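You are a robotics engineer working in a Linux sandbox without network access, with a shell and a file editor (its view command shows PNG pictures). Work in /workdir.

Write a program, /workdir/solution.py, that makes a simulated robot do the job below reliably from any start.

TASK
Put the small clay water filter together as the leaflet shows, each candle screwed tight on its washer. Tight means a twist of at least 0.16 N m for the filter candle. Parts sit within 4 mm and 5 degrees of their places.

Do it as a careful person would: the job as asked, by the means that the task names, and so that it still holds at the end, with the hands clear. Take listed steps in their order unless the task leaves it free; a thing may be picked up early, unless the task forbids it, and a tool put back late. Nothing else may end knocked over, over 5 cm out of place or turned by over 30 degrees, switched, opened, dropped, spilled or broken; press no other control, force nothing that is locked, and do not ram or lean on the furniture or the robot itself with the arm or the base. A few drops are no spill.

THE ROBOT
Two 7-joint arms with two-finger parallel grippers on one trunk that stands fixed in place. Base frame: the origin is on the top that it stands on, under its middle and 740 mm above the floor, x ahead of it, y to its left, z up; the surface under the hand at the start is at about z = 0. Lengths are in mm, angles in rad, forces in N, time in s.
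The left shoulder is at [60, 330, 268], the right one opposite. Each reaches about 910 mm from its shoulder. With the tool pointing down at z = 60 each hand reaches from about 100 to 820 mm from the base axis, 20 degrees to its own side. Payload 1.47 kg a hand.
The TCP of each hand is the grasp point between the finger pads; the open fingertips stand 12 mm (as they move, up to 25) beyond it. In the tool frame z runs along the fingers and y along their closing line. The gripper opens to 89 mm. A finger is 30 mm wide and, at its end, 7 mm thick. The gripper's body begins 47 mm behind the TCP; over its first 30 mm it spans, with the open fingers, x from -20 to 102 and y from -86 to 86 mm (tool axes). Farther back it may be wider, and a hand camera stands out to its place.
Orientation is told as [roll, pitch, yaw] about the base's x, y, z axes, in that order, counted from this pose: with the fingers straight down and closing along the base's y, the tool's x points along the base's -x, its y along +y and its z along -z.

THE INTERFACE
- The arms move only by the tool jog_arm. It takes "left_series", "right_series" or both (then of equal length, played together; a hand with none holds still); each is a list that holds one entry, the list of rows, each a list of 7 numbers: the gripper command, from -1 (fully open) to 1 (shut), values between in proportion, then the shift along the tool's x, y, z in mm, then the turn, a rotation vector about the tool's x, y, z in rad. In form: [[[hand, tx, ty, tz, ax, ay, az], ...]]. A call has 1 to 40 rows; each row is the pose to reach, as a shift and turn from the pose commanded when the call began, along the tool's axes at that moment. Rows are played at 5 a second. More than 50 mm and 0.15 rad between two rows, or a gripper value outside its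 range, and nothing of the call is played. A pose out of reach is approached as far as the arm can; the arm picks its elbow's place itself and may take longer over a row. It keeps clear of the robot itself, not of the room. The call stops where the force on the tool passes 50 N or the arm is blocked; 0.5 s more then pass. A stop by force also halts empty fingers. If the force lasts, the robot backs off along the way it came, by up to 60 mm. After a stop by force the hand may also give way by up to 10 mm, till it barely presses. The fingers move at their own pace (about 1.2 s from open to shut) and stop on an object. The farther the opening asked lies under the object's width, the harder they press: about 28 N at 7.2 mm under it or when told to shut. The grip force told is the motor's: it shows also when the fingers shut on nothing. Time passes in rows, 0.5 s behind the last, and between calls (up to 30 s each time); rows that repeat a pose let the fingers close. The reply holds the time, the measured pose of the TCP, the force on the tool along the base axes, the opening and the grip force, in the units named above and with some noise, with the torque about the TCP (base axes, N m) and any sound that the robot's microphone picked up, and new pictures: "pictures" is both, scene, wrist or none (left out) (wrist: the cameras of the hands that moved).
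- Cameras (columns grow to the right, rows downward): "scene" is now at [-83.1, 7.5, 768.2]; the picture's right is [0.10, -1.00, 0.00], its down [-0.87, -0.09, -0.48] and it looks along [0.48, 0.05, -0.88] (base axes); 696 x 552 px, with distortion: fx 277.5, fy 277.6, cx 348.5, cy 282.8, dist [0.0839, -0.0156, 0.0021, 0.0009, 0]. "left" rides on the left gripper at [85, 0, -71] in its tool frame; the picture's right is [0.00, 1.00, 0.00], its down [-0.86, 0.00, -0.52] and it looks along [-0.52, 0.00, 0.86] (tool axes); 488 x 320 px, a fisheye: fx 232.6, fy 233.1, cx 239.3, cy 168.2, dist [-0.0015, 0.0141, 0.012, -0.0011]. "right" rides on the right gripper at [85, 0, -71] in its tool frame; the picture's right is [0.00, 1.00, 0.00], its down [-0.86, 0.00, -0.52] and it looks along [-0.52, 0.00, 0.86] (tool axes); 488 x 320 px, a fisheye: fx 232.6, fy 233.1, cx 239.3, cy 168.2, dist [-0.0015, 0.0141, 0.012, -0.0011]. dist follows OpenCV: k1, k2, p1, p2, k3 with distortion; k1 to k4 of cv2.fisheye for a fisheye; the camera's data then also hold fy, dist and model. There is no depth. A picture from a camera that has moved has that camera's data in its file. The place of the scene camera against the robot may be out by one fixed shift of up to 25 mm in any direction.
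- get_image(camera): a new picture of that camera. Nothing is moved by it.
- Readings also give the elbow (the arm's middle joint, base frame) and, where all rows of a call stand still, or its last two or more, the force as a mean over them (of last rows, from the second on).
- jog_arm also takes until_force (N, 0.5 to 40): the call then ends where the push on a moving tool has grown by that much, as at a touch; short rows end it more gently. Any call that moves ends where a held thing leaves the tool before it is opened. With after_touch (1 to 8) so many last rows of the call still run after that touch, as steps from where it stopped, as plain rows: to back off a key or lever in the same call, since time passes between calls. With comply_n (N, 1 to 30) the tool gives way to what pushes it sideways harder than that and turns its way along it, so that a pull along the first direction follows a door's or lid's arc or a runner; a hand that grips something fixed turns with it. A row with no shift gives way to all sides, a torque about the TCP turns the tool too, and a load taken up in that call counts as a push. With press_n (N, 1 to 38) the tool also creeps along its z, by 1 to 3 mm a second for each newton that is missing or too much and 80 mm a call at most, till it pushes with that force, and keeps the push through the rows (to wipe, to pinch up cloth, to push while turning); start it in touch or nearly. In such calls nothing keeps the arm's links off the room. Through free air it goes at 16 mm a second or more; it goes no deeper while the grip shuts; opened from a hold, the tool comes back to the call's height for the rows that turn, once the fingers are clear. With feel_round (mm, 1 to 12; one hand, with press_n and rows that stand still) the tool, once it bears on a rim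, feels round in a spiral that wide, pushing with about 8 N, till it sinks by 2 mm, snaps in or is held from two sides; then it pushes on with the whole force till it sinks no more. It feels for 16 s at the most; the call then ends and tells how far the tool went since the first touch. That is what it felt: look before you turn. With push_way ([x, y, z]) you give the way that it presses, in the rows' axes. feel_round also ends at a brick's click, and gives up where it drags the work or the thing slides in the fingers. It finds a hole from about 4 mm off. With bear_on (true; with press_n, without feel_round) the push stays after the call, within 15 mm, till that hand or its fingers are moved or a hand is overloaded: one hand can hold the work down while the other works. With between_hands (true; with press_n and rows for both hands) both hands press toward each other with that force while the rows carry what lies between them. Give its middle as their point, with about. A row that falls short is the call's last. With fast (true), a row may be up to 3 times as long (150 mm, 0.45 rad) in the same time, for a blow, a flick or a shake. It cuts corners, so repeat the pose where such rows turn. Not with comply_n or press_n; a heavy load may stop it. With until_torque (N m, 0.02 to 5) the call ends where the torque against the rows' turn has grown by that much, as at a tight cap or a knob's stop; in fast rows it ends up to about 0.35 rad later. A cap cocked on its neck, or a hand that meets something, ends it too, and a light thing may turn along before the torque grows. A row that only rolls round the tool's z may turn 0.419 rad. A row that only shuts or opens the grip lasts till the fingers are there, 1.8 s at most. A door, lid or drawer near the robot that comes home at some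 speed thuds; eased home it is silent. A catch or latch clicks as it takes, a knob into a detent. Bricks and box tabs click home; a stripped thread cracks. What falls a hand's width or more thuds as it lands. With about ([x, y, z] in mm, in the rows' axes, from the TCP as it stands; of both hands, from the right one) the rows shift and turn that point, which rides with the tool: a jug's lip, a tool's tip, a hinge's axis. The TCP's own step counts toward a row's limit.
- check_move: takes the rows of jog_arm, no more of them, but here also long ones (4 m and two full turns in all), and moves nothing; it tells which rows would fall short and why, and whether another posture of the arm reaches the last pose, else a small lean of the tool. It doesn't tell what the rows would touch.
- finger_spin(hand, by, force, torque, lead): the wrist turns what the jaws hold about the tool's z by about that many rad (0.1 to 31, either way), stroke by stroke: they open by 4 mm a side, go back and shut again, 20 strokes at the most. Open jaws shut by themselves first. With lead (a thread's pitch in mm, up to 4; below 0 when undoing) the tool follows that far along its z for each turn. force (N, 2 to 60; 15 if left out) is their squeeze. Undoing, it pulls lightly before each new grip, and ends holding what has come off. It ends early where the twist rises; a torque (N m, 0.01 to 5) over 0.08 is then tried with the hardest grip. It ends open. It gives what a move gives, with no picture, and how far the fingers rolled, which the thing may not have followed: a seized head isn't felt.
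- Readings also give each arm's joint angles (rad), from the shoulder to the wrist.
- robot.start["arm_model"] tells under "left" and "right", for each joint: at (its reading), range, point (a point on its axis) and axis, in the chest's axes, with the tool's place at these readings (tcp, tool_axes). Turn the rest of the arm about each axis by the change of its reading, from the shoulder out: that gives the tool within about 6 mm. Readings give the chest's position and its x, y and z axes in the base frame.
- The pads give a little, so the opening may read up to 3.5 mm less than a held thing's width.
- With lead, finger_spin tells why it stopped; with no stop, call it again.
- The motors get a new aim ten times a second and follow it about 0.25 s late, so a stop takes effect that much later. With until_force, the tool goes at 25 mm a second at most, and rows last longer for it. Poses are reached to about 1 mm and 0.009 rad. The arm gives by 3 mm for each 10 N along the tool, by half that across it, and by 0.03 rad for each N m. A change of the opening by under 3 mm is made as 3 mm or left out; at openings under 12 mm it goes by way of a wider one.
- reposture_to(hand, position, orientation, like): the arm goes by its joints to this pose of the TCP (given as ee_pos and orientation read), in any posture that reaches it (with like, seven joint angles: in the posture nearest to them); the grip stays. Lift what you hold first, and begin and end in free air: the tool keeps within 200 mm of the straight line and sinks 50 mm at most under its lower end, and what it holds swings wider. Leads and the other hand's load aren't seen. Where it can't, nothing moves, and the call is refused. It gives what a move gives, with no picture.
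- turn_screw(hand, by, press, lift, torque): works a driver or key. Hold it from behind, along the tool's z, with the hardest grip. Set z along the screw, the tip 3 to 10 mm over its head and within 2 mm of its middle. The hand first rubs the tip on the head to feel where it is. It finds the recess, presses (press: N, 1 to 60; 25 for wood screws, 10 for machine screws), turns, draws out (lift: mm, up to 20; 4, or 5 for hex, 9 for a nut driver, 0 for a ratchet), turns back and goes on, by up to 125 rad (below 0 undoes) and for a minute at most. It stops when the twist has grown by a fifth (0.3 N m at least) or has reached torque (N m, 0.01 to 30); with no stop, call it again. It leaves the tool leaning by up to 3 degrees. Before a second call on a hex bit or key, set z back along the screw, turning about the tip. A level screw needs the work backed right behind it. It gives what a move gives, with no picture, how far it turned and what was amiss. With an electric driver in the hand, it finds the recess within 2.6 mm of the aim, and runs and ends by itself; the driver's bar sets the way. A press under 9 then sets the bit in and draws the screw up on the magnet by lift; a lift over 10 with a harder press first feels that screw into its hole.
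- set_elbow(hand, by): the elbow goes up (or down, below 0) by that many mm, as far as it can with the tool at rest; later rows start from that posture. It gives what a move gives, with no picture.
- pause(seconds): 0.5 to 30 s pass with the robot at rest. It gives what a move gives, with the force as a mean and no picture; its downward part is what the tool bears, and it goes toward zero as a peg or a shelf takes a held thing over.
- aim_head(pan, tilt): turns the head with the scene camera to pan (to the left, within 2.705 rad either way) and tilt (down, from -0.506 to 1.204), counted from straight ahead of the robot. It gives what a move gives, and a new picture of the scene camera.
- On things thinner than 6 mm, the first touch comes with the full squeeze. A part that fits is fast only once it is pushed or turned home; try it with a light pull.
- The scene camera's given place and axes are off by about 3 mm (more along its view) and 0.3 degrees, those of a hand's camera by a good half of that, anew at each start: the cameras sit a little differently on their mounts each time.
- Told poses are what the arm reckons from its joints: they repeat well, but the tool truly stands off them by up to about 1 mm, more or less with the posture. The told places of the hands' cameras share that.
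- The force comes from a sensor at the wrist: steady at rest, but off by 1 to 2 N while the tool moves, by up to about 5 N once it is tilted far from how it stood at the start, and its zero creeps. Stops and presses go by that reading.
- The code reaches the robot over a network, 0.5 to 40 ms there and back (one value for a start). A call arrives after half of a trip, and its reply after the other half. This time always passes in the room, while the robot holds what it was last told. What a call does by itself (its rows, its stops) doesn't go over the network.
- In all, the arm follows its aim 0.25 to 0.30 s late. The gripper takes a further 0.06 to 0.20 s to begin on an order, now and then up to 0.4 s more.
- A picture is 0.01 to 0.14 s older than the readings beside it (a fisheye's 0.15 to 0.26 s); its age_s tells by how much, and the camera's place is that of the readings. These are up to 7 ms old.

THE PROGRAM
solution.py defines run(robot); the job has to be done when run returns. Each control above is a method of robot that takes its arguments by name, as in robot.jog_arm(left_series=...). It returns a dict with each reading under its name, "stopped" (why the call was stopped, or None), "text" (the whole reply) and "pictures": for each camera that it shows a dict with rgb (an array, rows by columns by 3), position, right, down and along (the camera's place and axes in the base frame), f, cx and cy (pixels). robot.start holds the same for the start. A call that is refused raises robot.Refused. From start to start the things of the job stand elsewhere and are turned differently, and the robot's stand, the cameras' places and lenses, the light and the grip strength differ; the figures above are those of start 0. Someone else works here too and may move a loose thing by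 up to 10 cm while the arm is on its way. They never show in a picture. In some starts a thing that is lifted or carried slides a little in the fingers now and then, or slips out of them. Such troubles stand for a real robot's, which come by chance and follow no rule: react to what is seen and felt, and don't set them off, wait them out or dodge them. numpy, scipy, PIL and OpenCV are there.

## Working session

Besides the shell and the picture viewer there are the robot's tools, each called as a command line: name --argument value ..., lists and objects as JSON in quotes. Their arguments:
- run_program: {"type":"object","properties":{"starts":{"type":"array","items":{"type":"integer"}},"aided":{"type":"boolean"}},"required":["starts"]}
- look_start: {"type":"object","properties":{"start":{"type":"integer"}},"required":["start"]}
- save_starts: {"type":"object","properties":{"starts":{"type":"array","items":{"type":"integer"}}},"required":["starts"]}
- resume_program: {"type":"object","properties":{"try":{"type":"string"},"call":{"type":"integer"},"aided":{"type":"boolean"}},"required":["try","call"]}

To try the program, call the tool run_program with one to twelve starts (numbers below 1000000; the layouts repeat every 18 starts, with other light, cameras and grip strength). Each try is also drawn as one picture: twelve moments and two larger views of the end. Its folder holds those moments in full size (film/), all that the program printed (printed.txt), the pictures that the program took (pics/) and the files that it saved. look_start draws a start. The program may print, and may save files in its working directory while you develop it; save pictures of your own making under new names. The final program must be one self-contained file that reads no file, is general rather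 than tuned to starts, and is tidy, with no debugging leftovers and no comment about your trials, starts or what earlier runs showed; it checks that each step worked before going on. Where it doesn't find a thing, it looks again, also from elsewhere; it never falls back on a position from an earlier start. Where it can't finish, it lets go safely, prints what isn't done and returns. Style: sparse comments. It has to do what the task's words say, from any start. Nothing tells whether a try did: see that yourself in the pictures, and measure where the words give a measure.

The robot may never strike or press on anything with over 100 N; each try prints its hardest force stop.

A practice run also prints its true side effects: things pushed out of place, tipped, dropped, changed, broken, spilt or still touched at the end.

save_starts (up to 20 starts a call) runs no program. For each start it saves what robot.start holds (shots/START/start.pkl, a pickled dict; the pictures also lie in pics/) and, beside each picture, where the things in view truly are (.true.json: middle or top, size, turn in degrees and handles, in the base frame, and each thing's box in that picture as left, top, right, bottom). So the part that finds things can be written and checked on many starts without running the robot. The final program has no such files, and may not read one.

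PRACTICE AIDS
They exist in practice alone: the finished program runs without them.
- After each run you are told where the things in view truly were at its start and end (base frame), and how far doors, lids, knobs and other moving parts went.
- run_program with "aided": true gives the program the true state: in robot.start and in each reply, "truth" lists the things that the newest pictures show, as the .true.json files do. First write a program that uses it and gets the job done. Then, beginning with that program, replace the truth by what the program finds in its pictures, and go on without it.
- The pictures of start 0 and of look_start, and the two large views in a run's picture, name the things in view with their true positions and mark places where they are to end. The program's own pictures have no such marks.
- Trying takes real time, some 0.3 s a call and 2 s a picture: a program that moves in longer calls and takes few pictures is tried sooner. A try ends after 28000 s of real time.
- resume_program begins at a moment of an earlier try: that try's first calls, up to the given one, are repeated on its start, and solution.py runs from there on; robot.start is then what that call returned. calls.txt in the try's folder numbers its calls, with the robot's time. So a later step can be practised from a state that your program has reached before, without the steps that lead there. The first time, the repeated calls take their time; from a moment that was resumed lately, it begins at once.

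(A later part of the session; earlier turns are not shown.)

```bash
cd /workdir && cat src/c_motion.py
```

```text
# ---------------------------------------------------------------- motion

SAFE_HEIGHT = 185.0


class Arm:
    """One arm: where it is, what it holds, and collision-checked ways of moving it."""

    def __init__(self, cell, hand):
        self.cell, self.robot, self.hand = cell, cell.robot, hand
        self.chain = Chain(cell.robot.start, hand)
        self.aim = self.pose
        self.opening = FULL_OPEN
        self.held = self.load = None
        self.mount = np.zeros(6)
        (eye, axes), (p, R) = camera_pose(cell.robot.start["pictures"][hand]), self.pose
        self.eye, self.eye_axes, self.sight = R.T @ (eye - p), R.T @ axes, R.T @ axes[:, 2]

    def reading(self, name):
        return np.array(self.cell.reply[f"{self.hand}_{name}"], float)

    @property
    def pose(self):
        return self.reading("ee_pos"), Rotation.from_euler("xyz", self.reading("orientation")).as_matrix() @ FINGERS_DOWN

    @property
    def q(self):
        return self.reading("joint angles")

    @property
    def width(self):
        return float(self.reading("gripper_width"))

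    @property
    def carried(self):
        return self.load.carried_to(self.pose)

    def spheres(self):
        centres, radii = hand_spheres(self.width)
        skin = self.load.skin() if self.load else np.zeros((0, 3))
        return np.vstack([centres, skin]), np.r_[radii, np.zeros(len(skin))]

    def obstacles(self):
        other = next(a for a in self.cell.arms if a is not self)
        links, radii = other.chain.link_spheres(other.q)
        rival = Balls(np.vstack([links[0], other.pose[0] - 60 * other.pose[1][:, 2]]), np.r_[radii + 25, 125])
        return self.cell.obstacles() + [rival, other.chain.pedestal, HEAD_POST]

    def room(self, q):
        """The least gap between the whole arm and its surroundings, for each posture."""
        obstacles = self.obstacles()
        hand = placed(self.spheres(), *self.chain.forward(q)[:2])
        return np.minimum(clearance(hand, obstacles + [self.chain.pedestal]),
                          clearance(self.chain.link_spheres(q), obstacles))

    def follow(self, q, poses):
        """The postures that straight moves through the poses lead to, or None if they are out of reach."""
        start = tuple(x[0] for x in self.chain.forward(q)[:2])
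        postures = [q]
        for a, b in zip([start] + poses, poses):
            for p, R in between(a, b, 25, 0.15):
                q, reached = self.chain.solve(p, R, q, steps=8)
                if not (reached & self.chain.allowed(q, 0.05)).all():
                    return None
                postures.append(q[0])
        return np.array(postures)

    def play(self, poses, opening=None, **options):
        """Plays the poses as rows; tells whether they ran to their end."""
        if opening is not None:
            self.opening = opening
        grip = float(np.clip(1 - 2 * self.opening / FULL_OPEN, -1, 1))
        for first in range(0, len(poses), 40):
            p0, R0 = self.aim
            part = poses[first:first + 40]
            rows = [[grip, *(R0.T @ (p - p0)).tolist(), *rotvec(R0.T @ R).tolist()] for p, R in part]
            self.cell.reply = self.robot.jog_arm(**{f"{self.hand}_series": [rows]}, **options)
            if self.cell.reply["stopped"] or norm(self.pose[0] - part[-1][0]) > 6:
                self.aim = self.pose
                return False
            self.aim = part[-1]
        return True

    def line(self, p, R=None, step=30.0, settle=1, **options):
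        goal = np.array(p, float), self.aim[1] if R is None else R
        return self.play(between(self.aim, goal, step, min(0.14, step / 150)) + [goal] * settle, **options)

    def shift(self, delta, **options):
        return self.line(self.aim[0] + delta, **options)

    def set_opening(self, opening):
        self.play([self.aim], opening)

    def trim(self, point, goal, tolerance=0.3):
        """Corrects by what a point of the tool falls short of its goal."""
        for _ in range(4):
            p, R = self.pose
            error = flat(goal - p - R @ point)
            if norm(error) < tolerance:
                break
            self.shift(0.8 * error)

    def roll_room(self, sense, q=None):
        """How far the wrist can still roll, clockwise as seen from behind the tool for a positive sense."""
        q = self.q if q is None else q
        return 2.7 - sense * np.sign(self.chain.axis[6] @ self.chain.tool[:, 2]) * q[..., 6]

    def twist(self, angle, pivot, pitch, step, **options):
        """Turns the tool clockwise round the vertical through the pivot, sinking as a thread of that pitch does."""
        p, R = self.aim
        pivot = pivot + p - self.pose[0] if pitch else p
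        poses = [(pivot + turn(-UP * a) @ (p - pivot) - UP * a * pitch / (2 * np.pi), turn(-UP * a) @ R)
                 for a in np.linspace(0, angle, 1 + int(np.ceil(abs(angle) / step)))[1:]]
        return self.play(poses, **options)

    def twisting(self):
        """The torque that resists a clockwise turn."""
        self.cell.reply = self.robot.pause(seconds=0.5)
        return self.reading("moment")[2]

    def rise(self, least=30):
        """Straight up, till the hand and its load are clear."""
        p, R = self.aim
        q, best = self.q, (-np.inf, 0)
        for height in range(10, 220, 10):
            path = self.follow(q, [(p + UP * height, R)])
            if path is None:
                break
            q = path[-1]
            best = max(best, (min(self.room(q)[0], 20) + min(0, height - least) * 10 - height / 100, height))
            if height >= least and best[0] > 15:
                break
        if not self.shift(UP * best[1], step=20):
            raise Failed(f"the {self.hand} hand was stopped going up")

    def route(self, goal, margin=15.0):
        """Postures on a free way to the goal, by way of raised ones where needed."""
        start = self.q
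        stops = [start + (goal - start) * k for k in (0, 0.5, 1)]
        nodes = [start, goal]
        for q in stops:
            nodes += [q + [0, -lean, 0, 0, 0, lean * level, 0] for lean in (0.25, 0.55) for level in (0, 1)]
            nodes += [np.array([q[0], -0.3, 0, 1.75, 0, 1.55, q[6]]), np.array([q[0], -0.45, 0, 1.75, *q[4:]])]
        nodes = np.array(nodes)
        room = self.room(nodes)
        fit_to_use = (room > margin) & self.chain.allowed(nodes)
        if self.load and self.load.radius > 30:
            fit_to_use &= self.chain.forward(nodes)[1][:, 2, 2] < -0.97
        usable = {0, 1, *np.flatnonzero(fit_to_use).tolist()}
        queue, done = [(0.0, 0.0, [0])], set()
        while queue:
            _, cost, way = heapq.heappop(queue)
            last = way[-1]
            if last in done:
                continue
            if len(way) > 1:
                before = way[-2]
                k = np.linspace(0, 1, 6 + int(np.abs(nodes[last] - nodes[before])[:4].max() * 30))
                need = np.minimum(margin, np.minimum(room[before] + 60 * k, room[last] + 60 * (1 - k)) - 2)
                if (self.room(nodes[before] + k[:, None] * (nodes[last] - nodes[before])) < need).any():
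                    continue
            if last == 1:
                return nodes[way[1:]]
            done.add(last)
            for i in usable - done:
                total = cost + norm(nodes[i] - nodes[last]) + 0.3
                heapq.heappush(queue, (total + norm(nodes[i] - goal), total, way + [i]))
        raise Failed(f"the {self.hand} arm finds no free way")

    def travel(self, goal):
        for stop in self.route(goal):
            start = self.q
            pieces = int(np.ceil((np.abs(stop - start) / [1.1, 1.1, 1.1, 1.1, 1.6, 1.4, 4]).max() + 1e-6))
            for k in range(1, pieces + 1):
                q = start + (stop - start) * k / pieces
                p, R = (x[0] for x in self.chain.forward(q)[:2])
                try:
                    self.cell.reply = self.robot.reposture_to(
                        hand=self.hand, position=p.tolist(), like=q.tolist(),
                        orientation=Rotation.from_matrix(R @ FINGERS_DOWN).as_euler("xyz").tolist())
                except self.robot.Refused as refusal:
                    raise Failed(f"the {self.hand} arm can't go there: {refusal}") from None
                self.aim = p, R
                if self.cell.reply["stopped"] or norm(self.pose[0] - p) > 6:
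                    self.aim = self.pose
                    raise Failed(f"the {self.hand} arm was stopped on its way")

    def choices(self, p, R, cost, margin, q_cost=None):
        """Free postures for the poses, as (index of the pose, joint angles), the cheap and near ones first."""
        for swivels in ((0.0,), (-0.5, 0.5), (-1.0, 1.0)) if len(p) else ():
            index, q = self.chain.postures(p, R, swivels)
            if len(q):
                room = self.room(q)
                total = cost[index] + 0.3 * norm(q - self.q, axis=1) + np.maximum(0, 30 - room) / 15
                total += q_cost(q) if q_cost else 0
                yield from [(index[i], q[i]) for i in np.argsort(total) if room[i] > margin][:25]

    def go(self, p, R, cost, margin=15.0):
        """Goes to the best of the poses."""
        for _, q in self.choices(p, R, cost, margin):
            return self.travel(q)
        raise Blocked(f"the {self.hand} arm has no free posture there")

    def approach(self, p, R, cost, back, opening, q_cost=None):
        """The best of the poses that can be reached straight from back of it: its index and the posture back of it."""
        obstacles, hand = self.obstacles(), hand_spheres(opening)
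        back = np.broadcast_to(back, p.shape)
        nearby = [o for o in obstacles if o.gap(p).min() < 300]
        gap = np.min([clearance(placed(hand, p + back * k + UP * 4, R), nearby) for k in (0, 0.2, 0.45, 0.7)], 0)
        cost = np.where(gap > 1.5, cost + np.maximum(0, 10 - gap) / 4, np.inf)
        keep = np.argsort(cost)[:min(400, np.isfinite(cost).sum())]
        for i, q in self.choices((p + back)[keep], R[keep], cost[keep], 4, q_cost):
            i = keep[i]
            path = self.follow(q, [(p[i], R[i]), (p[i] + UP * 40, R[i])])
            if path is not None and clearance(self.chain.link_spheres(path), obstacles).min() > 4:
                return i, q
        raise Blocked(f"the {self.hand} hand has no free way in")

    def park(self):
        side = np.sign(self.chain.shoulder[1])
        ways = side * np.array([0.4, 0.2, 0.0])
        p = flat(self.chain.shoulder) + 240 * heading(ways) + UP * 440
        if norm(self.pose[0] - p, axis=1).min() > 30:
            self.go(p, np.array([down(way + np.pi) for way in ways]), np.arange(3.0))

    def look(self):
        self.cell.reply = self.robot.pause(seconds=0.5)
        return View(self.robot.get_image(camera=self.hand)["pictures"][self.hand], self)

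    def view(self, points, distance, slant=0.0, unlike=(), occluders=(), yaws=fan(12)):
        """A picture of the points from about that far, that many degrees from above, and from another side than unlike."""
        target = points.mean(0)
        tilts = (0,) if self.load and self.load.radius > 30 else (0, 0.27, 0.54) if slant < 30 else (-0.3, 0, 0.27)
        sides = (0, -0.55, 0.55) if self.load and self.load.radius > 30 else (0,)
        yaw, tilt, pitch, side, far = np.transpose(list(itertools.product(
            yaws, tilts, (-0.1, 0.08, 0.26, 0.42), sides, (0.85, 1, 1.3, 1.7))))
        R = turn(yaw[:, None] * UP) @ FINGERS_DOWN @ turn(tilt[:, None] * [0, 1, 0])
        ways = np.einsum("nij,njk,k->ni", R, turn(np.column_stack([side, pitch, 0 * side])), self.sight)
        eyes = target - ways * distance * far[:, None]
        p = eyes - R @ self.eye
        cost = np.abs(degrees_between(ways, -UP) - slant) / 15 + 3 * np.abs(pitch - 0.15) + np.abs(side) + 4 * np.abs(np.log(far))
        for view in unlike:
            cost += np.maximum(0, 25 + 0.7 * slant - degrees_between(ways, target - view.camera()[0])) / 6
        cost += np.maximum(0, SAFE_HEIGHT - p[:, 2]) / 5
        keep = np.argsort(cost)[:400]
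        p, R, eyes, points = p[keep], R[keep], eyes[keep], points[::1 + len(points) // 16]
        local = (points - p[:, None]) @ R
        seen = in_sight(self.eye, local, [Balls(*hand_spheres(self.width))] + [self.load] * bool(self.load))
        seen &= in_sight(eyes[:, None], points + 0 * local, [o for o in occluders if o.gap(target) < 200])
        ray = unit(local - self.eye)
        seen &= (np.abs(ray @ np.cross([0, 1, 0], self.sight)) < 0.6) & (ray @ self.sight > 0.6)
        self.go(p, R, cost[keep] + 8 * (1 - seen.mean(1)), 20)
        return self.look()
```

```bash
cd /workdir && cat src/d_cell.py
```

```text
# ---------------------------------------------------------------- finding, taking and putting down

COUNTS = {"lower pot": 1, "upper pot": 1, "lid": 1, "plate": 1, "ring": 1, "washer": 3, "candle": 3}
RACK_TOP = 19.0

Grip = collections.namedtuple("Grip", "radius height lean opening squeeze width release")
GRIPS = {
    "plate": Grip(82.0, 39.5, 0.0, 28, 0, 4.5, 24),
    "washer": Grip(0.0, 23.0, 0.0, 48, 27, 34, 46),
    "candle": Grip(0.0, 80.0, 0.0, 64, 0, 44, 56),
    "ring": Grip(73.8, 23.5, 0.0, 32, 4, 11.5, 22),
    "upper pot": Grip(78.6, 110.0, 0.16, 40, 0, 9.5, 26),
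    "lid": Grip(0.0, 52.0, 0.0, 56, 0, 28, 50),
}


def upright_grasps(thing, board):
    """Grasps from above, round the middle or across the wall: TCP positions, tool axes and costs."""
    grip, frame = GRIPS[thing.kind], swing(UP, thing.axis) if thing.tilt > 3 else np.eye(3)
    around, flip = np.transpose(list(itertools.product(fan(24), (-1, 1) if grip.radius else (1,))))
    out = heading(around + bearing(board.axes[0]))
    p = thing.middle + (out * grip.radius + UP * (grip.height - thing.height / 2)) @ frame.T
    R = frame @ turn(np.cross(out, UP) * grip.lean) @ turn((bearing(out) + flip * np.pi / 2)[:, None] * UP) @ FINGERS_DOWN
    # The washers' slat and the ring's sticks run along the board.
    beside_rack = {"washer": np.cos(around), "ring": np.sin(2 * around)}.get(thing.kind, 0 * around)
    return p, R, 12 * np.abs(beside_rack)


def candle_grasps(candle):
    """Grasps across a candle in any pose; cheap ones allow it to be stood on its blue end."""
    ways = [-UP * np.cos(tilt) + heading(yaw) * np.sin(tilt) for tilt in np.radians(np.arange(0.1, 56, 9)) for yaw in fan(36)]
    z = np.array(ways + ways)
    y = unit(np.cross(z, candle.axis)) * np.repeat([1, -1], len(ways))[:, None]
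    x, slant = np.cross(y, z), degrees_between(z, -candle.axis)
    height = np.interp(slant, [0, 35, 60, 95, 120, 145, 180], [69, 60, 56, 60, 43, 33, 22])
    p = candle.p + height[:, None] * candle.axis - 11 * z
    camera_on_top = x @ candle.axis > 0
    awkward = np.where(camera_on_top, np.maximum(0, slant - 62) / 10 + 8 * (slant > 92), np.maximum(0, slant - 42) / 6 + 8 * (slant > 56))
    cost = np.minimum(awkward, 9) + degrees_between(z, -UP) / 30 + 10 * np.abs(y[:, 2])
    keep = np.abs(y[:, 2]) < 0.35
    return p[keep], np.stack([x, y, z], -1)[keep], cost[keep]


def in_jaws(expected, pose):
    """A prior for a held thing: the jaws fix its place and slope along their closing line, and it may slide otherwise."""
    before, grip = expected.seen_from(pose), GRIPS[expected.kind]

    def prior(thing):
        now = thing.seen_from(pose)
        if grip.radius:
            spot = expected.p + expected.R @ (before.R.T @ (fingertip(grip.width) * UP / 2 - before.p))
            slid = pose[1].T @ (thing.p + thing.R @ expected.R.T @ (spot - expected.p) - spot)
            return np.r_[slid / [3, 0.7, 2], (now.axis - before.axis) / [0.1, 0.05, 1]]
        slid = now.middle - before.middle
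        return np.r_[slid[[0, 2]] / [5, 2], now.middle[1] / 0.3, now.axis[1] / 0.01, (now.axis - before.axis) / 0.08]
    return prior


class Cell:
    """The robot, what it knows of the things before it, and how it takes and puts down any of them."""

    def __init__(self, robot):
        self.robot, self.reply = robot, robot.start
        self.board = self.leaflet = self.tap = None
        self.things, self.mounted = [], []
        self.arms = [Arm(self, hand) for hand in HANDS]

    def the(self, kind):
        return next(t for t in self.things if t.kind == kind)

    def loose(self, kind):
        return [t for t in self.things if t.kind == kind and t not in self.mounted]

    def standing(self):
        """Everything that isn't in a hand."""
        found = [t for t in self.things if all(t is not arm.held for arm in self.arms)]
        if self.tap is not None:
            pot = self.the("lower pot")
            found.append(Balls([pot.p + self.tap * r + UP * h for r, h in ((100, 45), (122, 45), (122, 66), (140, 70))], 20))
        return found + [self.leaflet] * bool(self.leaflet)

    def obstacles(self):
        return self.standing() + [self.board] * bool(self.board)

    def occluders(self, thing):
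        return [o for o in self.standing() if o is not thing] + [a.carried for a in self.arms if a.held not in (None, thing)]

    def arm_for(self, thing):
        """The arm that holds the thing or else is nearer to it, with the other one out of its way."""
        arm = min(self.arms, key=lambda a: (a.held is not thing, norm(a.chain.shoulder - thing.middle)))
        return self.use(arm)

    def use(self, arm):
        for other in self.arms:
            if other is not arm:
                other.park()
        return arm

    # ---- looking

    def area(self, centre=None, radius=800):
        def cells(step):
            spots = grid(self.board.centre if centre is None else centre, radius, step)
            return spots[self.board.inset(spots) > -260]
        return cells

    def levels(self, kind):
        return [RACK_TOP - 2] if kind in ("washer", "ring") else [0.0, BOARD_TOP] if kind == "candle" else [BOARD_TOP]

    def sweep(self, stations, distance=430):
        """Pictures of these places on and round the board, each by the nearer arm."""
        views = []
        for arm in self.arms[::-1]:
            for spot in stations:
                if norm(arm.chain.shoulder - spot) < 60 + min(norm(a.chain.shoulder - spot) for a in self.arms):
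                    with contextlib.suppress(Blocked):
                        views.append(self.use(arm).view(spot + 60 * heading(fan(4)), distance))
        return views

    def find_missing(self, views, kinds, area=None):
        for kind in kinds:
            missing = COUNTS[kind] - sum(t.kind == kind for t in self.things)
            if missing:
                known = self.standing() + [arm.chain.pedestal for arm in self.arms]
                self.things += detect(kind, missing, views, area or self.area(), self.levels(kind), known)

    def lacks(self, kinds):
        return [kind for kind in kinds if sum(t.kind == kind for t in self.things) < COUNTS[kind]]

    def hunt(self, kinds):
        """Looks all over the board and round it till nothing of these kinds is missing."""
        for across, distance in ((0, 430), (-170, 340), (170, 340), (-280, 400), (280, 400)):
            if self.lacks(kinds):
                stations = [self.board.point(along, across) for along in range(-440, 600, 200)]
                self.find_missing(self.sweep(stations, distance), kinds)
        if self.lacks(kinds):
            raise Failed(f"can't find the {self.lacks(kinds)[0]}")

    def survey(self):
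        for arm in self.arms:
            arm.park()
        views = [View(self.robot.get_image(camera="scene")["pictures"]["scene"])]
        for pan in (0.5, -0.5, None):
            self.board = find_board(views)
            if self.board or pan is None:
                break
            views.append(View(self.robot.aim_head(pan=pan, tilt=1.0)["pictures"]["scene"]))
        if not self.board:
            raise Failed("can't find the board")
        self.leaflet = find_leaflet(views, self.board)
        views = self.sweep([self.board.point(along, 0) for along in (-330, -110, 110, 330, 520)])
        self.board = find_board(views) or self.board
        self.leaflet = find_leaflet(views, self.board) or self.leaflet
        large = ["lower pot", "upper pot", "lid", "plate"]
        self.find_missing(views, large)
        self.hunt(large)
        self.tap = find_tap(self.the("lower pot"), views)
        for arm in self.arms[::-1]:
            thing = max(self.the("plate"), self.the("lid"), key=lambda t: t.p[1] * arm.chain.shoulder[1])
            self.observe(self.use(arm), thing)
            self.calibrate(arm, thing, self.board.level(thing.p))
        for thing in self.things:
            self.measure(thing, [v for v in views if norm(v.camera()[0] - thing.middle) < 560], loosely=True)
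        self.find_missing(views, COUNTS)

    def calibrate(self, arm, thing, level):
        """Finds how the hand's camera truly sits, from pictures all round a thing that lies flat at that level."""
        facing, before = bearing(thing.p - arm.chain.shoulder) + np.pi, arm.mount
        views = [arm.view(thing.skin(), distance, slant, (), self.occluders(thing), facing + way + np.array([-0.25, 0, 0.25]))
                 for way, distance, slant in ((2.3, 200, 25), (0.8, 300, 15), (-0.8, 200, 25), (-2.3, 300, 15))]
        trial = Thing(thing.kind, flat(thing.p) + UP * level, turn(UP * bearing(thing.R[:, 0])))
        prior = near(trial, 30, 0.5, 0.3)
        if self.match(trial, thing, views, prior, calibrate=True) < 0.75:
            arm.mount = before
            raise Failed(f"can't check the {arm.hand} camera on the {thing.kind}")
        self.shift(thing, trial)

    def match(self, trial, thing, views, prior, calibrate=False):
        """Fits a copy of the thing to the views."""
        occluders = self.occluders(thing)
        if thing.kind != "plate":
            return fit(trial, views, prior, occluders, (16, 9, 5, 3, 2), calibrate=calibrate)
        free = [i for i, stud in enumerate(thing.studs) if all(t.gap(stud) > 0 for t in self.mounted if t.kind == "candle")]
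        quality, self.studs_seen = fit_plate(trial, views, prior, occluders, free, calibrate)
        return quality

    def measure(self, thing, views, loosely=False):
        """Updates the thing from the views; tells whether they show it about where it was."""
        trial = thing.copy()
        prior = near(thing, 30, 6, 5 if thing.kind == "candle" else 3) if loosely else near(thing, 30, 0.7, 0.4)
        if not views or self.match(trial, thing, views, prior) < 0.6 or likeness(trial, views, self.occluders(thing)) < 0.4:
            return False
        self.shift(thing, trial)
        return True

    def shift(self, thing, to):
        """Takes note of a thing's new pose; what is mounted on the plate goes with it."""
        for rider in self.mounted if thing.kind == "plate" else ():
            if rider.radius < 30:
                moved = rider.seen_from((thing.p, thing.R)).carried_to((to.p, to.R))
                rider.p, rider.R = moved.p, moved.R
        thing.p, thing.R = to.p.copy(), to.R.copy()

    def picture(self, arm, thing, slant=0.0, unlike=()):
        return arm.view(thing.skin(), 165 + 1.1 * thing.radius, slant, unlike, self.occluders(thing))

    def observe(self, arm, thing):
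        """Looks at the thing, and for it if it isn't where it was; returns the views that show it."""
        views = [self.picture(arm, thing)]
        if self.measure(thing, views) or self.measure(thing, views, loosely=True):
            return views
        views = [arm.view(thing.middle + 90 * heading(fan(6)), 340)]
        views.append(arm.view(thing.middle + 90 * heading(fan(6)), 340, 20, views))
        levels = {*self.levels(thing.kind), self.board.level(thing.p), 0.0}
        if self.mounted:
            levels.add(self.the("plate").at(PLATE_FLOOR)[2])
        for found in detect(thing.kind, 1, views, self.area(thing.middle, 220), levels, self.occluders(thing)):
            self.shift(thing, found)
            views = [self.picture(arm, thing)]
            if self.measure(thing, views, loosely=True):
                return views
        raise Lost(thing)

    def check_load(self, arm):
        """Measures how the thing lies in the hand; returns the view."""
        view, thing = arm.look(), arm.held
        self.check_grip(arm)
        p, R = arm.pose
        slides = [(0, 0, 0), (0, 8, 0), (0, 0, 0.25), (0, 0, -0.25), (8, 0, 0), (-8, 0, 0), (0, 15, 0), (0, 0, 0.55), (0, 0, -0.55)]
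        best = 0.0, None
        for x, z, pitch in slides:
            pivot = p + R[:, 2] * 12
            trial = arm.carried.seen_from((pivot, R)).carried_to((pivot + R @ [x, 0, z], R @ turn([0, pitch, 0])))
            quality = fit(trial, [view], in_jaws(trial, arm.pose), self.occluders(thing), (14, 8, 5, 3, 2))
            if quality > best[0] + 0.1:
                best = quality, trial
            if quality > 0.7:
                break
        if best[0] < 0.45:
            raise Askew(f"can't make out the {thing.kind} in the hand")
        arm.load = best[1].seen_from(arm.pose)
        return view

    def check_grip(self, arm):
        if arm.held and arm.width < GRIPS[arm.held.kind].width - 3.5:
            thing = arm.held
            arm.held = arm.load = None
            raise Failed(f"the {thing.kind} slipped out of the hand")

    # ---- handling

    def pick(self, arm, thing, from_above=True):
        grip = GRIPS[thing.kind]
        arm.set_opening(grip.opening)
        views = self.observe(arm, thing)
        for _ in range(3):
            if from_above and thing.tilt > 25:
                raise Failed(f"the {thing.kind} has fallen over")
            p, R, cost = upright_grasps(thing, self.board) if from_above else candle_grasps(thing)
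            i, q = arm.approach(p, R, cost, -75 * R[:, :, 2], grip.opening)
            arm.travel(q)
            planned = thing.copy()
            views.append(arm.look())
            if not self.measure(thing, views, loosely=True):
                views = self.observe(arm, thing)
            elif norm(thing.middle - planned.middle) < 5 and degrees_between(thing.axis, planned.axis) < 5:
                break
        else:
            raise Failed(f"the {thing.kind} won't stay put")
        if from_above:
            if abs(thing.p[2] - RACK_TOP) < 2.5 and thing.kind in ("washer", "ring"):
                thing.p[2] = RACK_TOP
            p, R = (x[i] for x in upright_grasps(thing, self.board)[:2])
        else:
            correction = swing(planned.axis, thing.axis)
            p, R = thing.middle + correction @ (p[i] - planned.middle), correction @ R[i]
        clear = arm.line(p - 45 * R[:, 2], R, settle=0) and arm.line(p, R, step=5, until_force=4)
        if not clear:
            short = norm(arm.pose[0] - p)
            arm.shift(-R[:, 2] * (1.5 if short < 5 else 50))
            if short >= 5:
                raise Failed(f"the hand met something on its way to the {thing.kind}")
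        arm.set_opening(grip.squeeze)
        if abs(arm.width - grip.width) > 3.5:
            arm.set_opening(grip.opening)
            arm.shift(-50 * R[:, 2])
            raise Failed(f"the grasp missed the {thing.kind}")
        arm.held, arm.load = thing, thing.seen_from(arm.pose)
        arm.rise()
        self.check_load(arm)

    def hover(self, arm, seats, rise, axis=UP, spins=fan(24), cost=0.0, q_cost=None):
        """Carries the load to that high over the best of the seats, ready to go down; returns that seat."""
        seats, load = np.atleast_2d(seats), arm.load
        R = np.tile(swing(UP, axis) @ turn(spins[:, None] * UP) @ load.R.T, (len(seats), 1, 1))
        seats, cost = (np.repeat(x, len(spins), 0) for x in (seats, np.broadcast_to(cost, len(seats))))
        cost = cost + degrees_between(R[:, :, 2], -UP) / 15
        i, q = arm.approach(seats - R @ load.p, R, cost, UP * rise, GRIPS[load.kind].release, q_cost)
        arm.travel(q)
        return seats[i]

    def align(self, arm, seat, height, axis=UP, tolerance=0.4):
        """Holds the load that high over the seat, with its axis as asked."""
        R = swing(arm.carried.axis, axis) @ arm.pose[1]
        if not arm.line(seat + UP * height - R @ arm.load.p, R, step=5, until_force=5):
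            arm.shift(UP * 10)
            raise Failed(f"the {arm.load.kind} met something on its way down")
        arm.trim(arm.load.p, seat, tolerance)

    def lower(self, arm, seat, force=3.0, beyond=3.0):
        """Lowers the load till it bears; returns how high over the seat it has stopped."""
        arm.shift(UP * (seat[2] - beyond - arm.carried.p[2]), step=2, until_force=force)
        self.check_grip(arm)
        return arm.carried.p[2] - seat[2]

    def let_go(self, arm, back=45):
        thing, self.last_pose = arm.held, arm.pose
        self.shift(thing, arm.carried)
        arm.held = arm.load = None
        arm.set_opening(GRIPS[thing.kind].release)
        arm.shift(-back * arm.aim[1][:, 2], step=15)
        arm.rise(0)

    def free_spots(self, arm, radius):
        """Places on the board with room round them, and what each costs."""
        spots = grid(self.board.centre, 460, 20) + UP * BOARD_TOP
        spots = spots[(self.board.inset(spots) > radius + 14) & (norm(flat(spots - arm.chain.shoulder), axis=1) < 670)]
        gap = np.min([o.gap(spots + UP * h) for o in self.standing() for h in (10, 50, 90)], 0) - radius
        cost = np.maximum(0, 60 - gap) / 15 + np.abs(norm(flat(spots - arm.chain.shoulder), axis=1) - 450) / 100
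        best = peaks(spots, np.where(gap > 30, 100 - cost, 0), 45, 10)
        return spots[best], cost[best]
```

```bash
cd /workdir && cat src/e_steps.py; cat dev/harness.py; cat build.sh lg.sh
```

```text
# ---------------------------------------------------------------- the leaflet's steps

PITCH, TIGHT = 2.0, 0.3
PLATE_SEAT, WASHER_SQUASHED, RING_THICK = 137.0, 3.5, 4.5


class Job(Cell):

    def attempt(self, step, *args, tries=6):
        for tries_left in reversed(range(tries)):
            try:
                return step(*args)
            except Failed as failure:
                if not tries_left:
                    raise
                print(f"{failure}; trying again")
                self.recover(failure, tries_left)

    def recover(self, failure, tries_left):
        for arm in self.arms:
            with contextlib.suppress(Failed):
                self.check_grip(arm)
            if arm.room(arm.q)[0] < 15:
                with contextlib.suppress(Failed):
                    arm.rise(0)
            if arm.held and (isinstance(failure, (Askew, Blocked)) or tries_left % 3 == 0):
                with contextlib.suppress(Failed):
                    self.put_back(arm)
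        if isinstance(failure, Lost):
            self.things.remove(failure.thing)

    def put_back(self, arm):
        home = arm.held.copy()
        self.hover(arm, home.p, 50, home.axis)
        self.lower(arm, home.p, beyond=15)
        self.let_go(arm)

    def next_of(self, kind, key):
        """The one in a hand, or else the first loose one by the key."""
        held = [arm.held for arm in self.arms if arm.held and arm.held.kind == kind]
        if not held and not self.loose(kind):
            self.hunt([kind])
        return held[0] if held else min(self.loose(kind), key=key)

    def fetch(self, kind):
        """Takes a loose thing of the kind, unless it is in a hand already; returns the arm."""
        thing = self.next_of(kind, lambda t: norm(t.p - self.the("lower pot").p))
        arm = self.arm_for(thing)
        if not arm.held:
            self.pick(arm, thing)
        return arm

    def inspect(self, arm, thing):
        """Two slanting views of a thing from different sides."""
        views = [self.picture(arm, thing, 40)]
        return views + [self.picture(arm, thing, 40, views)]

    # ---- candles are stood on their blue ends first, since they may roll off and are screwed in from above

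    def ready(self, candle):
        others = [o for o in self.standing() if o is not candle]
        return (candle.tilt < 8 and self.board.inset(candle.p) > 30 and min(o.gap(candle.middle) for o in others) > 45
                and min(norm(flat(candle.p - arm.chain.shoulder)) for arm in self.arms) < 700)

    def stand_candles(self):
        for _ in range(12):
            if all(self.ready(candle) for candle in self.loose("candle")):
                if not self.lacks(["candle"]):
                    return
                self.hunt(["candle"])
            else:
                self.attempt(self.stand_a_candle, tries=3)
        raise Failed("the candles won't stand")

    def stand_a_candle(self):
        arm = next((arm for arm in self.arms if arm.held), None) or self.take_a_candle()
        if not arm:
            return
        candle = arm.held
        try:
            spots, cost = self.free_spots(arm, candle.radius)
            axis, seat = UP, self.hover(arm, spots, 70, cost=cost)
        except Blocked:
            spots, cost = self.free_spots(arm, candle.height / 2)
            axis = unit(flat(arm.chain.shoulder - self.board.centre))
            seat = self.hover(arm, spots + UP * candle.radius - axis * candle.height / 2, 70, axis, cost=cost)
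        self.check_load(arm)
        self.align(arm, seat, 10, axis, 3)
        if self.lower(arm, seat, beyond=6) > 5:
            arm.shift(UP * 20)
            raise Failed("the candle came down on something")
        self.let_go(arm, 60)
        self.observe(arm, candle)

    def take_a_candle(self):
        candles = [candle for candle in self.loose("candle") if not self.ready(candle)]
        candles.sort(key=lambda candle: (candle.tilt > 8, abs(self.board.inset(candle.middle))))
        for candle in candles:
            arm = self.arm_for(candle)
            try:
                self.pick(arm, candle, from_above=False)
                return arm
            except Blocked:
                if candle is candles[-1]:
                    raise

    # ---- plate

    def place_plate(self):
        arm = self.fetch("plate")
        plate, pot = arm.held, self.the("lower pot")
        self.observe(arm, pot)
        seat = pot.at(0) * [1, 1, 0] + UP * (BOARD_TOP + PLATE_SEAT)
        self.hover(arm, seat, 45, spins=bearing(-self.tap) + PLATE_LEAD + fan(3))
        self.check_load(arm)
        self.align(arm, seat, 14)
        if self.lower(arm, seat) > 3:
            arm.shift(UP * 20)
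            raise Failed("the plate doesn't go into the pot's mouth")
        self.let_go(arm)
        self.shift(plate, Thing("plate", flat(plate.p) + UP * seat[2], turn(UP * bearing(plate.R[:, 0]))))
        if not self.measure(plate, self.inspect(arm, plate), loosely=True):
            raise Failed("the plate isn't on the pot")
        if plate.tilt > 2 or norm(plate.p - seat) > 5:
            raise Failed("the plate sits askew")
        self.shift(plate, Thing("plate", plate.p, turn(UP * bearing(plate.R[:, 0]))))
        self.mounted.append(plate)

    def sight_stud(self, arm, stud):
        """Measures the plate with this stud in sight; returns the views."""
        plate, views = self.the("plate"), []
        for _ in range(3):
            top = plate.studs[stud] + UP
            views.append(arm.view(top + 6 * heading(fan(4)), 170, 10, views, self.occluders(plate)))
            if self.measure(plate, views[-1:]) and stud in self.studs_seen:
                return views[-1:]
        self.observe(arm, plate)
        raise Failed("can't see the stud")

    # ---- washers

    def place_washer(self, stud):
        arm = self.fetch("washer")
        washer, plate = arm.held, self.the("plate")
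        views = self.sight_stud(arm, stud)
        self.hover(arm, plate.studs[stud] - UP * STUD_LENGTH, 55)
        self.measure(plate, views + [self.check_load(arm)])
        seat = plate.studs[stud] - UP * STUD_LENGTH
        if not self.feel_on(arm, seat, STUD_LENGTH, 4.5):
            raise Failed("the washer doesn't go onto its stud")
        self.let_go(arm)
        self.shift(washer, Thing("washer", seat))
        if not self.measure(washer, [arm.look(), self.picture(arm, washer)], loosely=True):
            raise Failed("the washer isn't on its stud")
        if washer.tilt > 6 or norm(washer.p - seat) > 3:
            raise Failed("the washer sits askew")
        self.mounted.append(washer)

    def feel_on(self, arm, seat, length, enough):
        """Lowers the load over a stud that stands so high over the seat, trying a little aside where it catches."""
        for aside in np.vstack([np.zeros(3), 0.9 * heading(fan(6)), 1.9 * heading(fan(8))]):
            self.align(arm, seat + aside, length + 3, tolerance=0.25)
            if self.lower(arm, seat) < enough:
                return True
            arm.shift(UP * (seat[2] + length + 3 - arm.carried.p[2]))
            self.check_load(arm)
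        arm.shift(UP * 30)
        return False

    # ---- candles

    def mount_candle(self, stud):
        if not any(arm.held for arm in self.arms):
            self.stand_candles()
        candle, plate = self.next_of("candle", lambda t: -norm(t.p - self.the("plate").p)), self.the("plate")
        arm = next((arm for arm in self.arms if arm.held), None) or self.use(self.arms[0])
        if not arm.held:
            if not stud:
                self.observe(arm, plate)
                self.calibrate(arm, plate, BOARD_TOP + PLATE_SEAT)
            self.pick(arm, candle)
        views = self.sight_stud(arm, stud)
        self.hover(arm, plate.studs[stud] - UP * STUD_ENTRY, 105, q_cost=lambda q: np.abs(arm.roll_room(1, q) - 5))
        self.measure(plate, views + [self.check_load(arm)])
        if degrees_between(arm.load.axis, -UP) > 5:
            raise Askew("the candle has slid in the fingers")
        seat = plate.studs[stud] - UP * STUD_ENTRY
        if not self.feel_on(arm, seat, STUD_ENTRY, 3.0):
            raise Failed("the candle doesn't go onto its stud")
        self.screw(arm)
        self.anchor = arm.carried.p
        self.let_go(arm, 50)
        self.shift(candle, Thing("candle", plate.studs[stud] - UP * (STUD_LENGTH - WASHER_SQUASHED)))
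        self.mounted.append(candle)

    def screw(self, arm):
        """Turns the held candle in, stroke by stroke, and tightens it against the wrist's torque reading."""
        candle, turned, slack = arm.held, 0.0, arm.twisting()
        while turned < 40:
            if arm.roll_room(1) < 0.7:
                self.regrip(arm)
            before, slow = arm.pose[1], turned > 16
            stroke = min(arm.roll_room(1), 2.3 if slow else max(16.1 - turned, 0.5))
            free = arm.twist(stroke, arm.carried.p, PITCH, 0.06 if slow else 0.145, until_torque=0.08)
            turned += stroke if free else wrap(bearing(before[:, 0]) - bearing(arm.pose[1][:, 0]) - stroke / 2) + stroke / 2
            self.check_grip(arm)
            if not free:
                break
        for _ in range(25):
            if arm.roll_room(1) < 0.1:
                self.regrip(arm)
            if arm.twisting() - slack > TIGHT:
                return
            arm.twist(0.035, arm.carried.p, PITCH, 0.035)
        raise Failed(f"the {candle.kind} doesn't tighten")

    def regrip(self, arm):
        candle = arm.carried
        arm.set_opening(GRIPS["candle"].release)
        arm.line(flat(candle.p) + UP * arm.aim[0][2], down(bearing(-arm.aim[1][:, 0])), settle=0)
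        arm.twist(-arm.roll_room(-1), arm.aim[0], 0, 0.4)
        arm.trim(np.zeros(3), candle.p)
        arm.set_opening(0)
        arm.load = Thing("candle", flat(arm.pose[0]) + UP * candle.p[2]).seen_from(arm.pose)

    def centre_plate(self):
        """Tightening shifts and turns the plate; the last candle serves as a handle to bring it back."""
        arm, plate, pot, handle = self.use(self.arms[0]), self.the("plate"), self.the("lower pot"), self.mounted[-1]
        for tries_left in (2, 1, 0):
            views = self.inspect(arm, plate)
            if not (self.measure(plate, views) and self.measure(pot, views)):
                self.observe(arm, plate)
                raise Failed("can't make out how the plate sits")
            lag = bearing(self.anchor - plate.p) - bearing(handle.p - plate.p)
            self.shift(plate, Thing("plate", plate.p, turn(UP * lag) @ plate.R))
            # It is turned clockwise only, the way that keeps the candle tight.
            excess = max(0.0, (bearing(plate.R[:, 0]) - bearing(-self.tap) + 0.06) % (2 * np.pi / 3) - 0.06)
            if norm(flat(pot.p - plate.p)) < 1 and excess < 0.05 or not tries_left:
                return
            goal = Thing("plate", flat(pot.p) + UP * plate.p[2], turn(-UP * excess) @ plate.R)
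            p, R, cost = upright_grasps(handle, self.board)
            i, q = arm.approach(p, R, cost, UP * 55, GRIPS["candle"].release, lambda q: np.abs(arm.roll_room(1, q) - 4))
            arm.travel(q)
            if not arm.line(p[i], R[i], step=5, until_force=4):
                raise Failed("the hand met something on its way to the candle")
            arm.set_opening(0)
            (p, R), poses = arm.aim, []
            for k in np.linspace(0, 1, 4 + int(excess / 0.04))[1:]:
                spin = turn(-UP * excess * k)
                poses.append((plate.p + (goal.p - plate.p) * k + spin @ (p - plate.p), spin @ R))
            arm.play(poses + poses[-1:])
            self.shift(plate, goal)
            self.anchor = arm.pose[0]
            arm.set_opening(GRIPS["candle"].release)
            arm.rise(50)

    # ---- sealing ring

    def place_ring(self):
        arm = self.fetch("ring")
        ring, plate = arm.held, self.the("plate")
        views = self.observe(arm, plate)
        # The fingers don't fit between the candles and the rim, so the ring is let go just over the rim.
        for drop in range(22, 50, 3):
            with contextlib.suppress(Blocked):
                self.hover(arm, plate.at(PLATE_FLOOR + drop), 115 - drop, spins=fan(72))
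                break
        else:
            raise Blocked("no room for the ring")
        self.check_load(arm)
        self.align(arm, plate.at(PLATE_FLOOR + drop), 2)
        self.measure(plate, views + [self.check_load(arm)])
        self.align(arm, plate.at(PLATE_FLOOR + drop), 0, tolerance=0.25)
        self.let_go(arm)
        for _ in range(4):
            self.find_ring(arm, ring)
            if ring.tilt < 2.5 and norm(ring.p - plate.at(PLATE_FLOOR)) < 3.5:
                self.mounted.append(ring)
                return
            self.nudge_ring(arm, ring)
        raise Failed("the ring doesn't lie on the plate's floor")

    def find_ring(self, arm, ring):
        plate = self.the("plate")
        self.shift(ring, Thing("ring", plate.at(PLATE_FLOOR)))
        views = [self.picture(arm, ring, 25)]
        views.append(self.picture(arm, ring, 25, views))
        trials = [Thing("ring", plate.at(PLATE_FLOOR + 9), turn(0.115 * way)) for way in heading(fan(6))]
        trials = [ring.copy()] + trials + [Thing("ring", plate.at(plate.height))]
        best = 0.0, None
        for trial in trials:
            best = max(best, (fit(trial, views, near(trial, 10, 6, 4), self.occluders(ring)), trial), key=lambda pair: pair[0])
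            if best[0] > 0.85:
                break
        if best[0] < 0.55:
            raise Failed("the ring isn't in the plate")
        self.shift(ring, best[1])

    def nudge_ring(self, arm, ring):
        """Pushes the side of the ring that hangs on the rim inward, with the edge of the shut fingers."""
        plate = self.the("plate")
        out = unit(flat(-ring.axis if ring.tilt > 2.5 else ring.p - plate.p))
        start = plate.at(plate.height + 1.5 + fingertip(0)) + out * (plate.radius + 15 + 6)
        arm.set_opening(0)
        arm.travel(arm.approach(start[None], down(bearing(-out))[None], np.zeros(1), UP * 60, 0)[1])
        if arm.line(start, down(bearing(-out)), step=5, until_force=4):
            arm.shift(-out * (plate.radius + 6 - ring.radius + 0.5), step=1, until_force=3)
        arm.shift(out * 5)
        arm.rise(50)

    # ---- upper pot and lid

    def stack(self, kind, base, height, rise, entry):
        """Sets a thing of the kind on the base, whose rim stands entry over the seat."""
        arm = self.fetch(kind)
        thing = arm.held
        self.observe(arm, base)
        seat = flat(base.at(height)) + UP * base.at(height)[2]
        self.hover(arm, seat, rise)
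        self.check_load(arm)
        if rise > entry + 40:
            self.align(arm, seat, rise - 5)
            self.align(arm, seat, entry + 8)
            self.check_load(arm)
        self.align(arm, seat, entry + 4)
        if self.lower(arm, seat, force=4, beyond=5) > 3.5:
            arm.shift(UP * 25)
            raise Failed(f"the {kind} doesn't go home")
        self.let_go(arm)
        self.shift(thing, Thing(kind, seat))
        if not self.measure(thing, self.inspect(arm, thing), loosely=True):
            raise Failed(f"the {kind} isn't in its place")
        if thing.tilt > 3 or norm(thing.p - seat) > 4:
            raise Failed(f"the {kind} sits askew")
        self.shift(thing, Thing(kind, flat(thing.p) + UP * seat[2]))
        self.mounted.append(thing)

    def place_upper_pot(self):
        plate = self.the("plate")
        self.stack("upper pot", plate, PLATE_FLOOR + RING_THICK, 112, plate.height - PLATE_FLOOR - RING_THICK)

    def place_lid(self):
        pot = self.the("upper pot")
        self.stack("lid", pot, pot.height - LID_SPIGOT, 45, LID_SPIGOT)

    def withdraw(self):
        for arm in self.arms:
            with contextlib.suppress(Failed):
                if arm.held:
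                    self.put_back(arm)
            with contextlib.suppress(Failed):
                arm.park()


def run(robot):
    job = Job(robot)
    steps = [("finding the parts", job.survey), ("standing the candles up", job.stand_candles), ("the plate", job.place_plate)]
    steps += [(f"washer {stud + 1}", functools.partial(job.place_washer, stud)) for stud in range(3)]
    steps += [(f"candle {stud + 1}", functools.partial(job.mount_candle, stud)) for stud in range(3)]
    steps += [("centring the plate", job.centre_plate), ("the sealing ring", job.place_ring),
              ("the upper pot", job.place_upper_pot), ("the lid", job.place_lid)]
    for done, (_, step) in enumerate(steps):
        try:
            job.attempt(step)
        except Failed as failure:
            print(f"Stopped: {failure}. Not done: {', '.join(name for name, _ in steps[done:])}.")
            break
    else:
        print("The filter is put together.")
    job.withdraw()


# ======== DEV HARNESS (not in the final program)
import pickle, time, os, sys, traceback
np.set_printoptions(precision=1, suppress=True, linewidth=220)
_KIND={'candle plate':'plate','rubber washer':'washer','sealing ring':'ring','upper clay pot':'upper pot','clay lid':'lid','filter candle':'candle','lower clay pot':'lower pot'}
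BUDGET=1100; FAILS=7
class _S: n=0; depth=0; f=None; truth=[]; npic=0; cell=None; cpu=0; fails=0
def _log(*a):
    _S.f.write(f'{_S.n:4d} '+' '*_S.depth+' '.join(str(x) for x in a)+'\n'); _S.f.flush()
def _terr(t):
    best=None
    for x in _S.truth:
        if _KIND.get(x['name'])==t.kind and 'centre' in x:
            c=np.array(x['centre'],float)
            if t.kind=='lower pot': c=c-31*heading(np.radians(x['yaw']-90))
            if best is None or norm(t.middle-c)<norm(best[0]): best=(t.middle-c,x['tilt'],x['yaw'])
    return '' if best is None else f' err{best[0]} tt{best[1]} ty{best[2]}'
def _d(x):
    if isinstance(x,Thing): return f'<{x.kind} {x.middle} tilt {x.tilt:.1f}>'
    if isinstance(x,Arm): return x.hand[0].upper()
    if isinstance(x,View): return f'v{x.no}'
    if isinstance(x,(list,tuple)): return '['+','.join(_d(y) for y in x[:4])+']'
    if isinstance(x,np.ndarray): return str(x) if x.size<=7 else f'a{x.shape}'
    if isinstance(x,float): return f'{x:.3g}'
    return getattr(x,'__name__',None) or (str(x)[:40] if not isinstance(x,functools.partial) else x.func.__name__)
class _Robot:
    def __init__(s,r): s.r=r; s.start=r.start; s.Refused=r.Refused
    def __getattr__(s,name):
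        def call(**k):
            _S.n+=1
            if _S.n>BUDGET or _S.fails>FAILS: raise RuntimeError('dev budget')
            rep=getattr(s.r,name)(**k)
            if rep.get('truth'): _S.truth=rep['truth']
            h=k.get('hand') or ('left' if 'left_series' in k else 'right' if 'right_series' in k else None)
            if h:
                opt={a:b for a,b in k.items() if a.startswith('until')}
                _log(f"  . {name[:3]} {h[0]} t{rep['time_s']:.0f}",np.array(rep[h+'_ee_pos']),'w',rep[h+'_gripper_width'],'g',rep[h+'_grasp_force'],'F',np.array(rep[h+'_contact_force']),'Mz',rep[h+'_moment'][2],f"q7 {rep[h+'_joint angles'][6]:.2f}",opt or '',('STOP '+rep['stopped'][:70]) if rep['stopped'] else '',rep.get('heard') or '')
            elif rep.get('heard'): _log('  . heard',rep['heard'])
            return rep
        return call
_vinit=View.__init__
def _view_init(s,picture,arm=None):
    _vinit(s,picture,arm); s.no=_S.npic; _S.npic+=1
    c=_S.cell
    pickle.dump({'pic':picture,'hand':arm and arm.hand,'pose':s.pose,'eye':arm and (arm.eye,arm.eye_axes),'width':arm and arm.width,'mount':arm and arm.mount.copy(),'truth':_S.truth,
      'things':[(t.kind,t.p.copy(),t.R.copy()) for t in c.things if not(arm and t is arm.held)],'load':arm and arm.load and (arm.load.kind,arm.load.p,arm.load.R),'leaflet':c.leaflet and (c.leaflet.p,c.leaflet.yaw)},open(f'v{s.no:03d}.pkl','wb'))
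View.__init__=_view_init
def _wrap(cls,name,after=None,enter=True):
    f=getattr(cls,name)
    @functools.wraps(f)
    def g(s,*a,**k):
        if name=='check_load': _S.qs=[]
        if name=='recover': _S.fails+=1
        if enter: _log('>',name,*[_d(x) for x in a])
        _S.depth+=1
        try: r=f(s,*a,**k)
        except Failed as e:
            _S.depth-=1; _log('!',name,type(e).__name__,e); raise
        _S.depth-=1
        if after: _log('=',name,after(s,r,*a))
        return r
    setattr(cls,name,g)
_fit=fit
def fit(*a,**k):
    _S.q=q=_fit(*a,**k); _S.qs=getattr(_S,'qs',[])[-8:]+[q]; return q
_wrap(Cell,'measure',lambda s,r,t,v,*a:f"{r} q{_S.q:.2f} {_d(v)} {_d(t)}{_terr(t)}"+(f' yaw {np.degrees(bearing(t.R[:,0])):.1f} {s.studs_seen}' if t.kind=='plate' else ''),False)
_wrap(Cell,'check_load',lambda s,r,a:f"q{_S.qs[0]:.2f}/{max(_S.qs):.2f} {_d(r)} mid {a.load.middle} axis {a.load.axis*57.3}{_terr(a.carried)}",False)
_wrap(Cell,'calibrate',lambda s,r,a,*x:f"q{_S.q:.2f} {a.mount*[1,1,1,573,573,573]}")
_wrap(Cell,'lower',lambda s,r,a,seat,*x:f"{r:.1f} off {a.carried.p-seat}",False)
_wrap(Cell,'find_missing',lambda s,r,*a:' '.join(_d(t) for t in s.things),False)
_wrap(Arm,'approach',lambda s,r,p,R,c,*a:f"{p[r[0]]} z{R[r[0]][:,2]*10} x{R[r[0]][:,0]*10} cost {c[r[0]]:.1f} q{r[1]}",False)
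_wrap(Arm,'twisting',lambda s,r:f'{r:.3f}',False)
for _n in 'pick hover align let_go observe hunt'.split(): _wrap(Cell,_n)
for _n in 'stand_a_candle place_plate place_washer mount_candle screw centre_plate place_ring nudge_ring stack put_back recover withdraw'.split(): _wrap(Job,_n)
_wrap(Job,'find_ring',lambda s,r,a,t:f'q{_S.q:.2f} {_d(t)}{_terr(t)}',False)
def _state(job):
    ix=lambda t:job.things.index(t)
    return dict(things=[(t.kind,t.p,t.R) for t in job.things],mounted=[ix(t) for t in job.mounted],board=job.board and (job.board.centre,bearing(job.board.axes[0])),
      leaflet=job.leaflet and (job.leaflet.p,job.leaflet.yaw),rest={k:v for k,v in job.__dict__.items() if isinstance(v,(np.ndarray,float,int))},
      arms=[dict(mount=a.mount,aim=a.aim,opening=a.opening) for a in job.arms],reply={k:v for k,v in job.reply.items() if k not in('pictures','truth')},n=_S.n,npic=_S.npic)
_attempt=Job.attempt
def _att(s,step,*a,**k):
    if _S.depth or getattr(_S,'inside',0): return _attempt(s,step,*a,**k)
    _S.step+=1
    if _S.step<_S.first or _S.step>LAST: return
    pickle.dump(_state(s),open(f'state{_S.step}.pkl','wb')); _log('#### step',_S.step,'call',_S.n,f'cpu {time.process_time():.0f}')
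    _S.inside=1
    try: return _attempt(s,step,*a,**k)
    finally: _S.inside=0
Job.attempt=_att
_jinit=Job.__init__
def _ji(s,robot):
    if RESUME:
        robot.start=pickle.load(open(f'/workdir/runs/{RESUME[0]}/start.pkl','rb'))
    pickle.dump(robot.start,open('start.pkl','wb'))
    _jinit(s,robot); _S.cell=s; _S.step=-1; _S.first=0
    if RESUME:
        d=pickle.load(open(f'/workdir/runs/{RESUME[0]}/state{RESUME[1]}.pkl','rb')); _S.first=RESUME[1]; _S.n=d['n']; _S.npic=d['npic']
        s.things=[Thing(*t) for t in d['things']]; s.mounted=[s.things[i] for i in d['mounted']]; s.board=Board(*d['board']); s.leaflet=d['leaflet'] and Leaflet(*d['leaflet'])
        s.__dict__.update(d['rest']); s.reply=d['reply']
        for a,x in zip(s.arms,d['arms']): a.__dict__.update(x)
Job.__init__=_ji
_run=run
def run(robot):
    _S.f=open('log.txt','w')
    try: _run(_Robot(robot))
    except Exception: _log(traceback.format_exc()); print(traceback.format_exc()[-700:])
    _log('#### end',f'cpu {time.process_time():.0f}')
#!/bin/bash
# usage: build.sh final | build.sh [LAST [RUN STEP]]
cd /workdir
cat src/a_geometry.py src/b_vision.py src/c_motion.py src/d_cell.py src/e_steps.py > solution.py
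if [ "$1" != final ]; then
  if [ -n "$2" ]; then R="('$2',$3)"; else R=None; fi
  printf "\nLAST=${1:-99}; RESUME=$R\n" >> solution.py; cat dev/harness.py >> solution.py
fi
python -m py_compile solution.py && python -m pyflakes solution.py 2>/dev/null | head
#!/bin/bash
# lg.sh RUN FROM TO [all]: log lines between call numbers; without "all" plain moves are left out
awk -v a=${2:-0} -v b=${3:-9999} -v all=$4 '($1+0>=a && $1+0<=b || $1 !~ /^[0-9]+$/) && (all!="" || $2!="." || /STOP/)' /workdir/runs/$1*/log.txt | grep -v "find_missing\|> observe\|> align\|> hover\|> let_go" | sed -E 's/STOP stopped in row ([0-9]+).*(force on the tool changed|torque).*/STOP \1 \2/; s/ +/ /g; s/\[ /[/g; s/ \]/]/g' | cut -c1-${W:-170}
```

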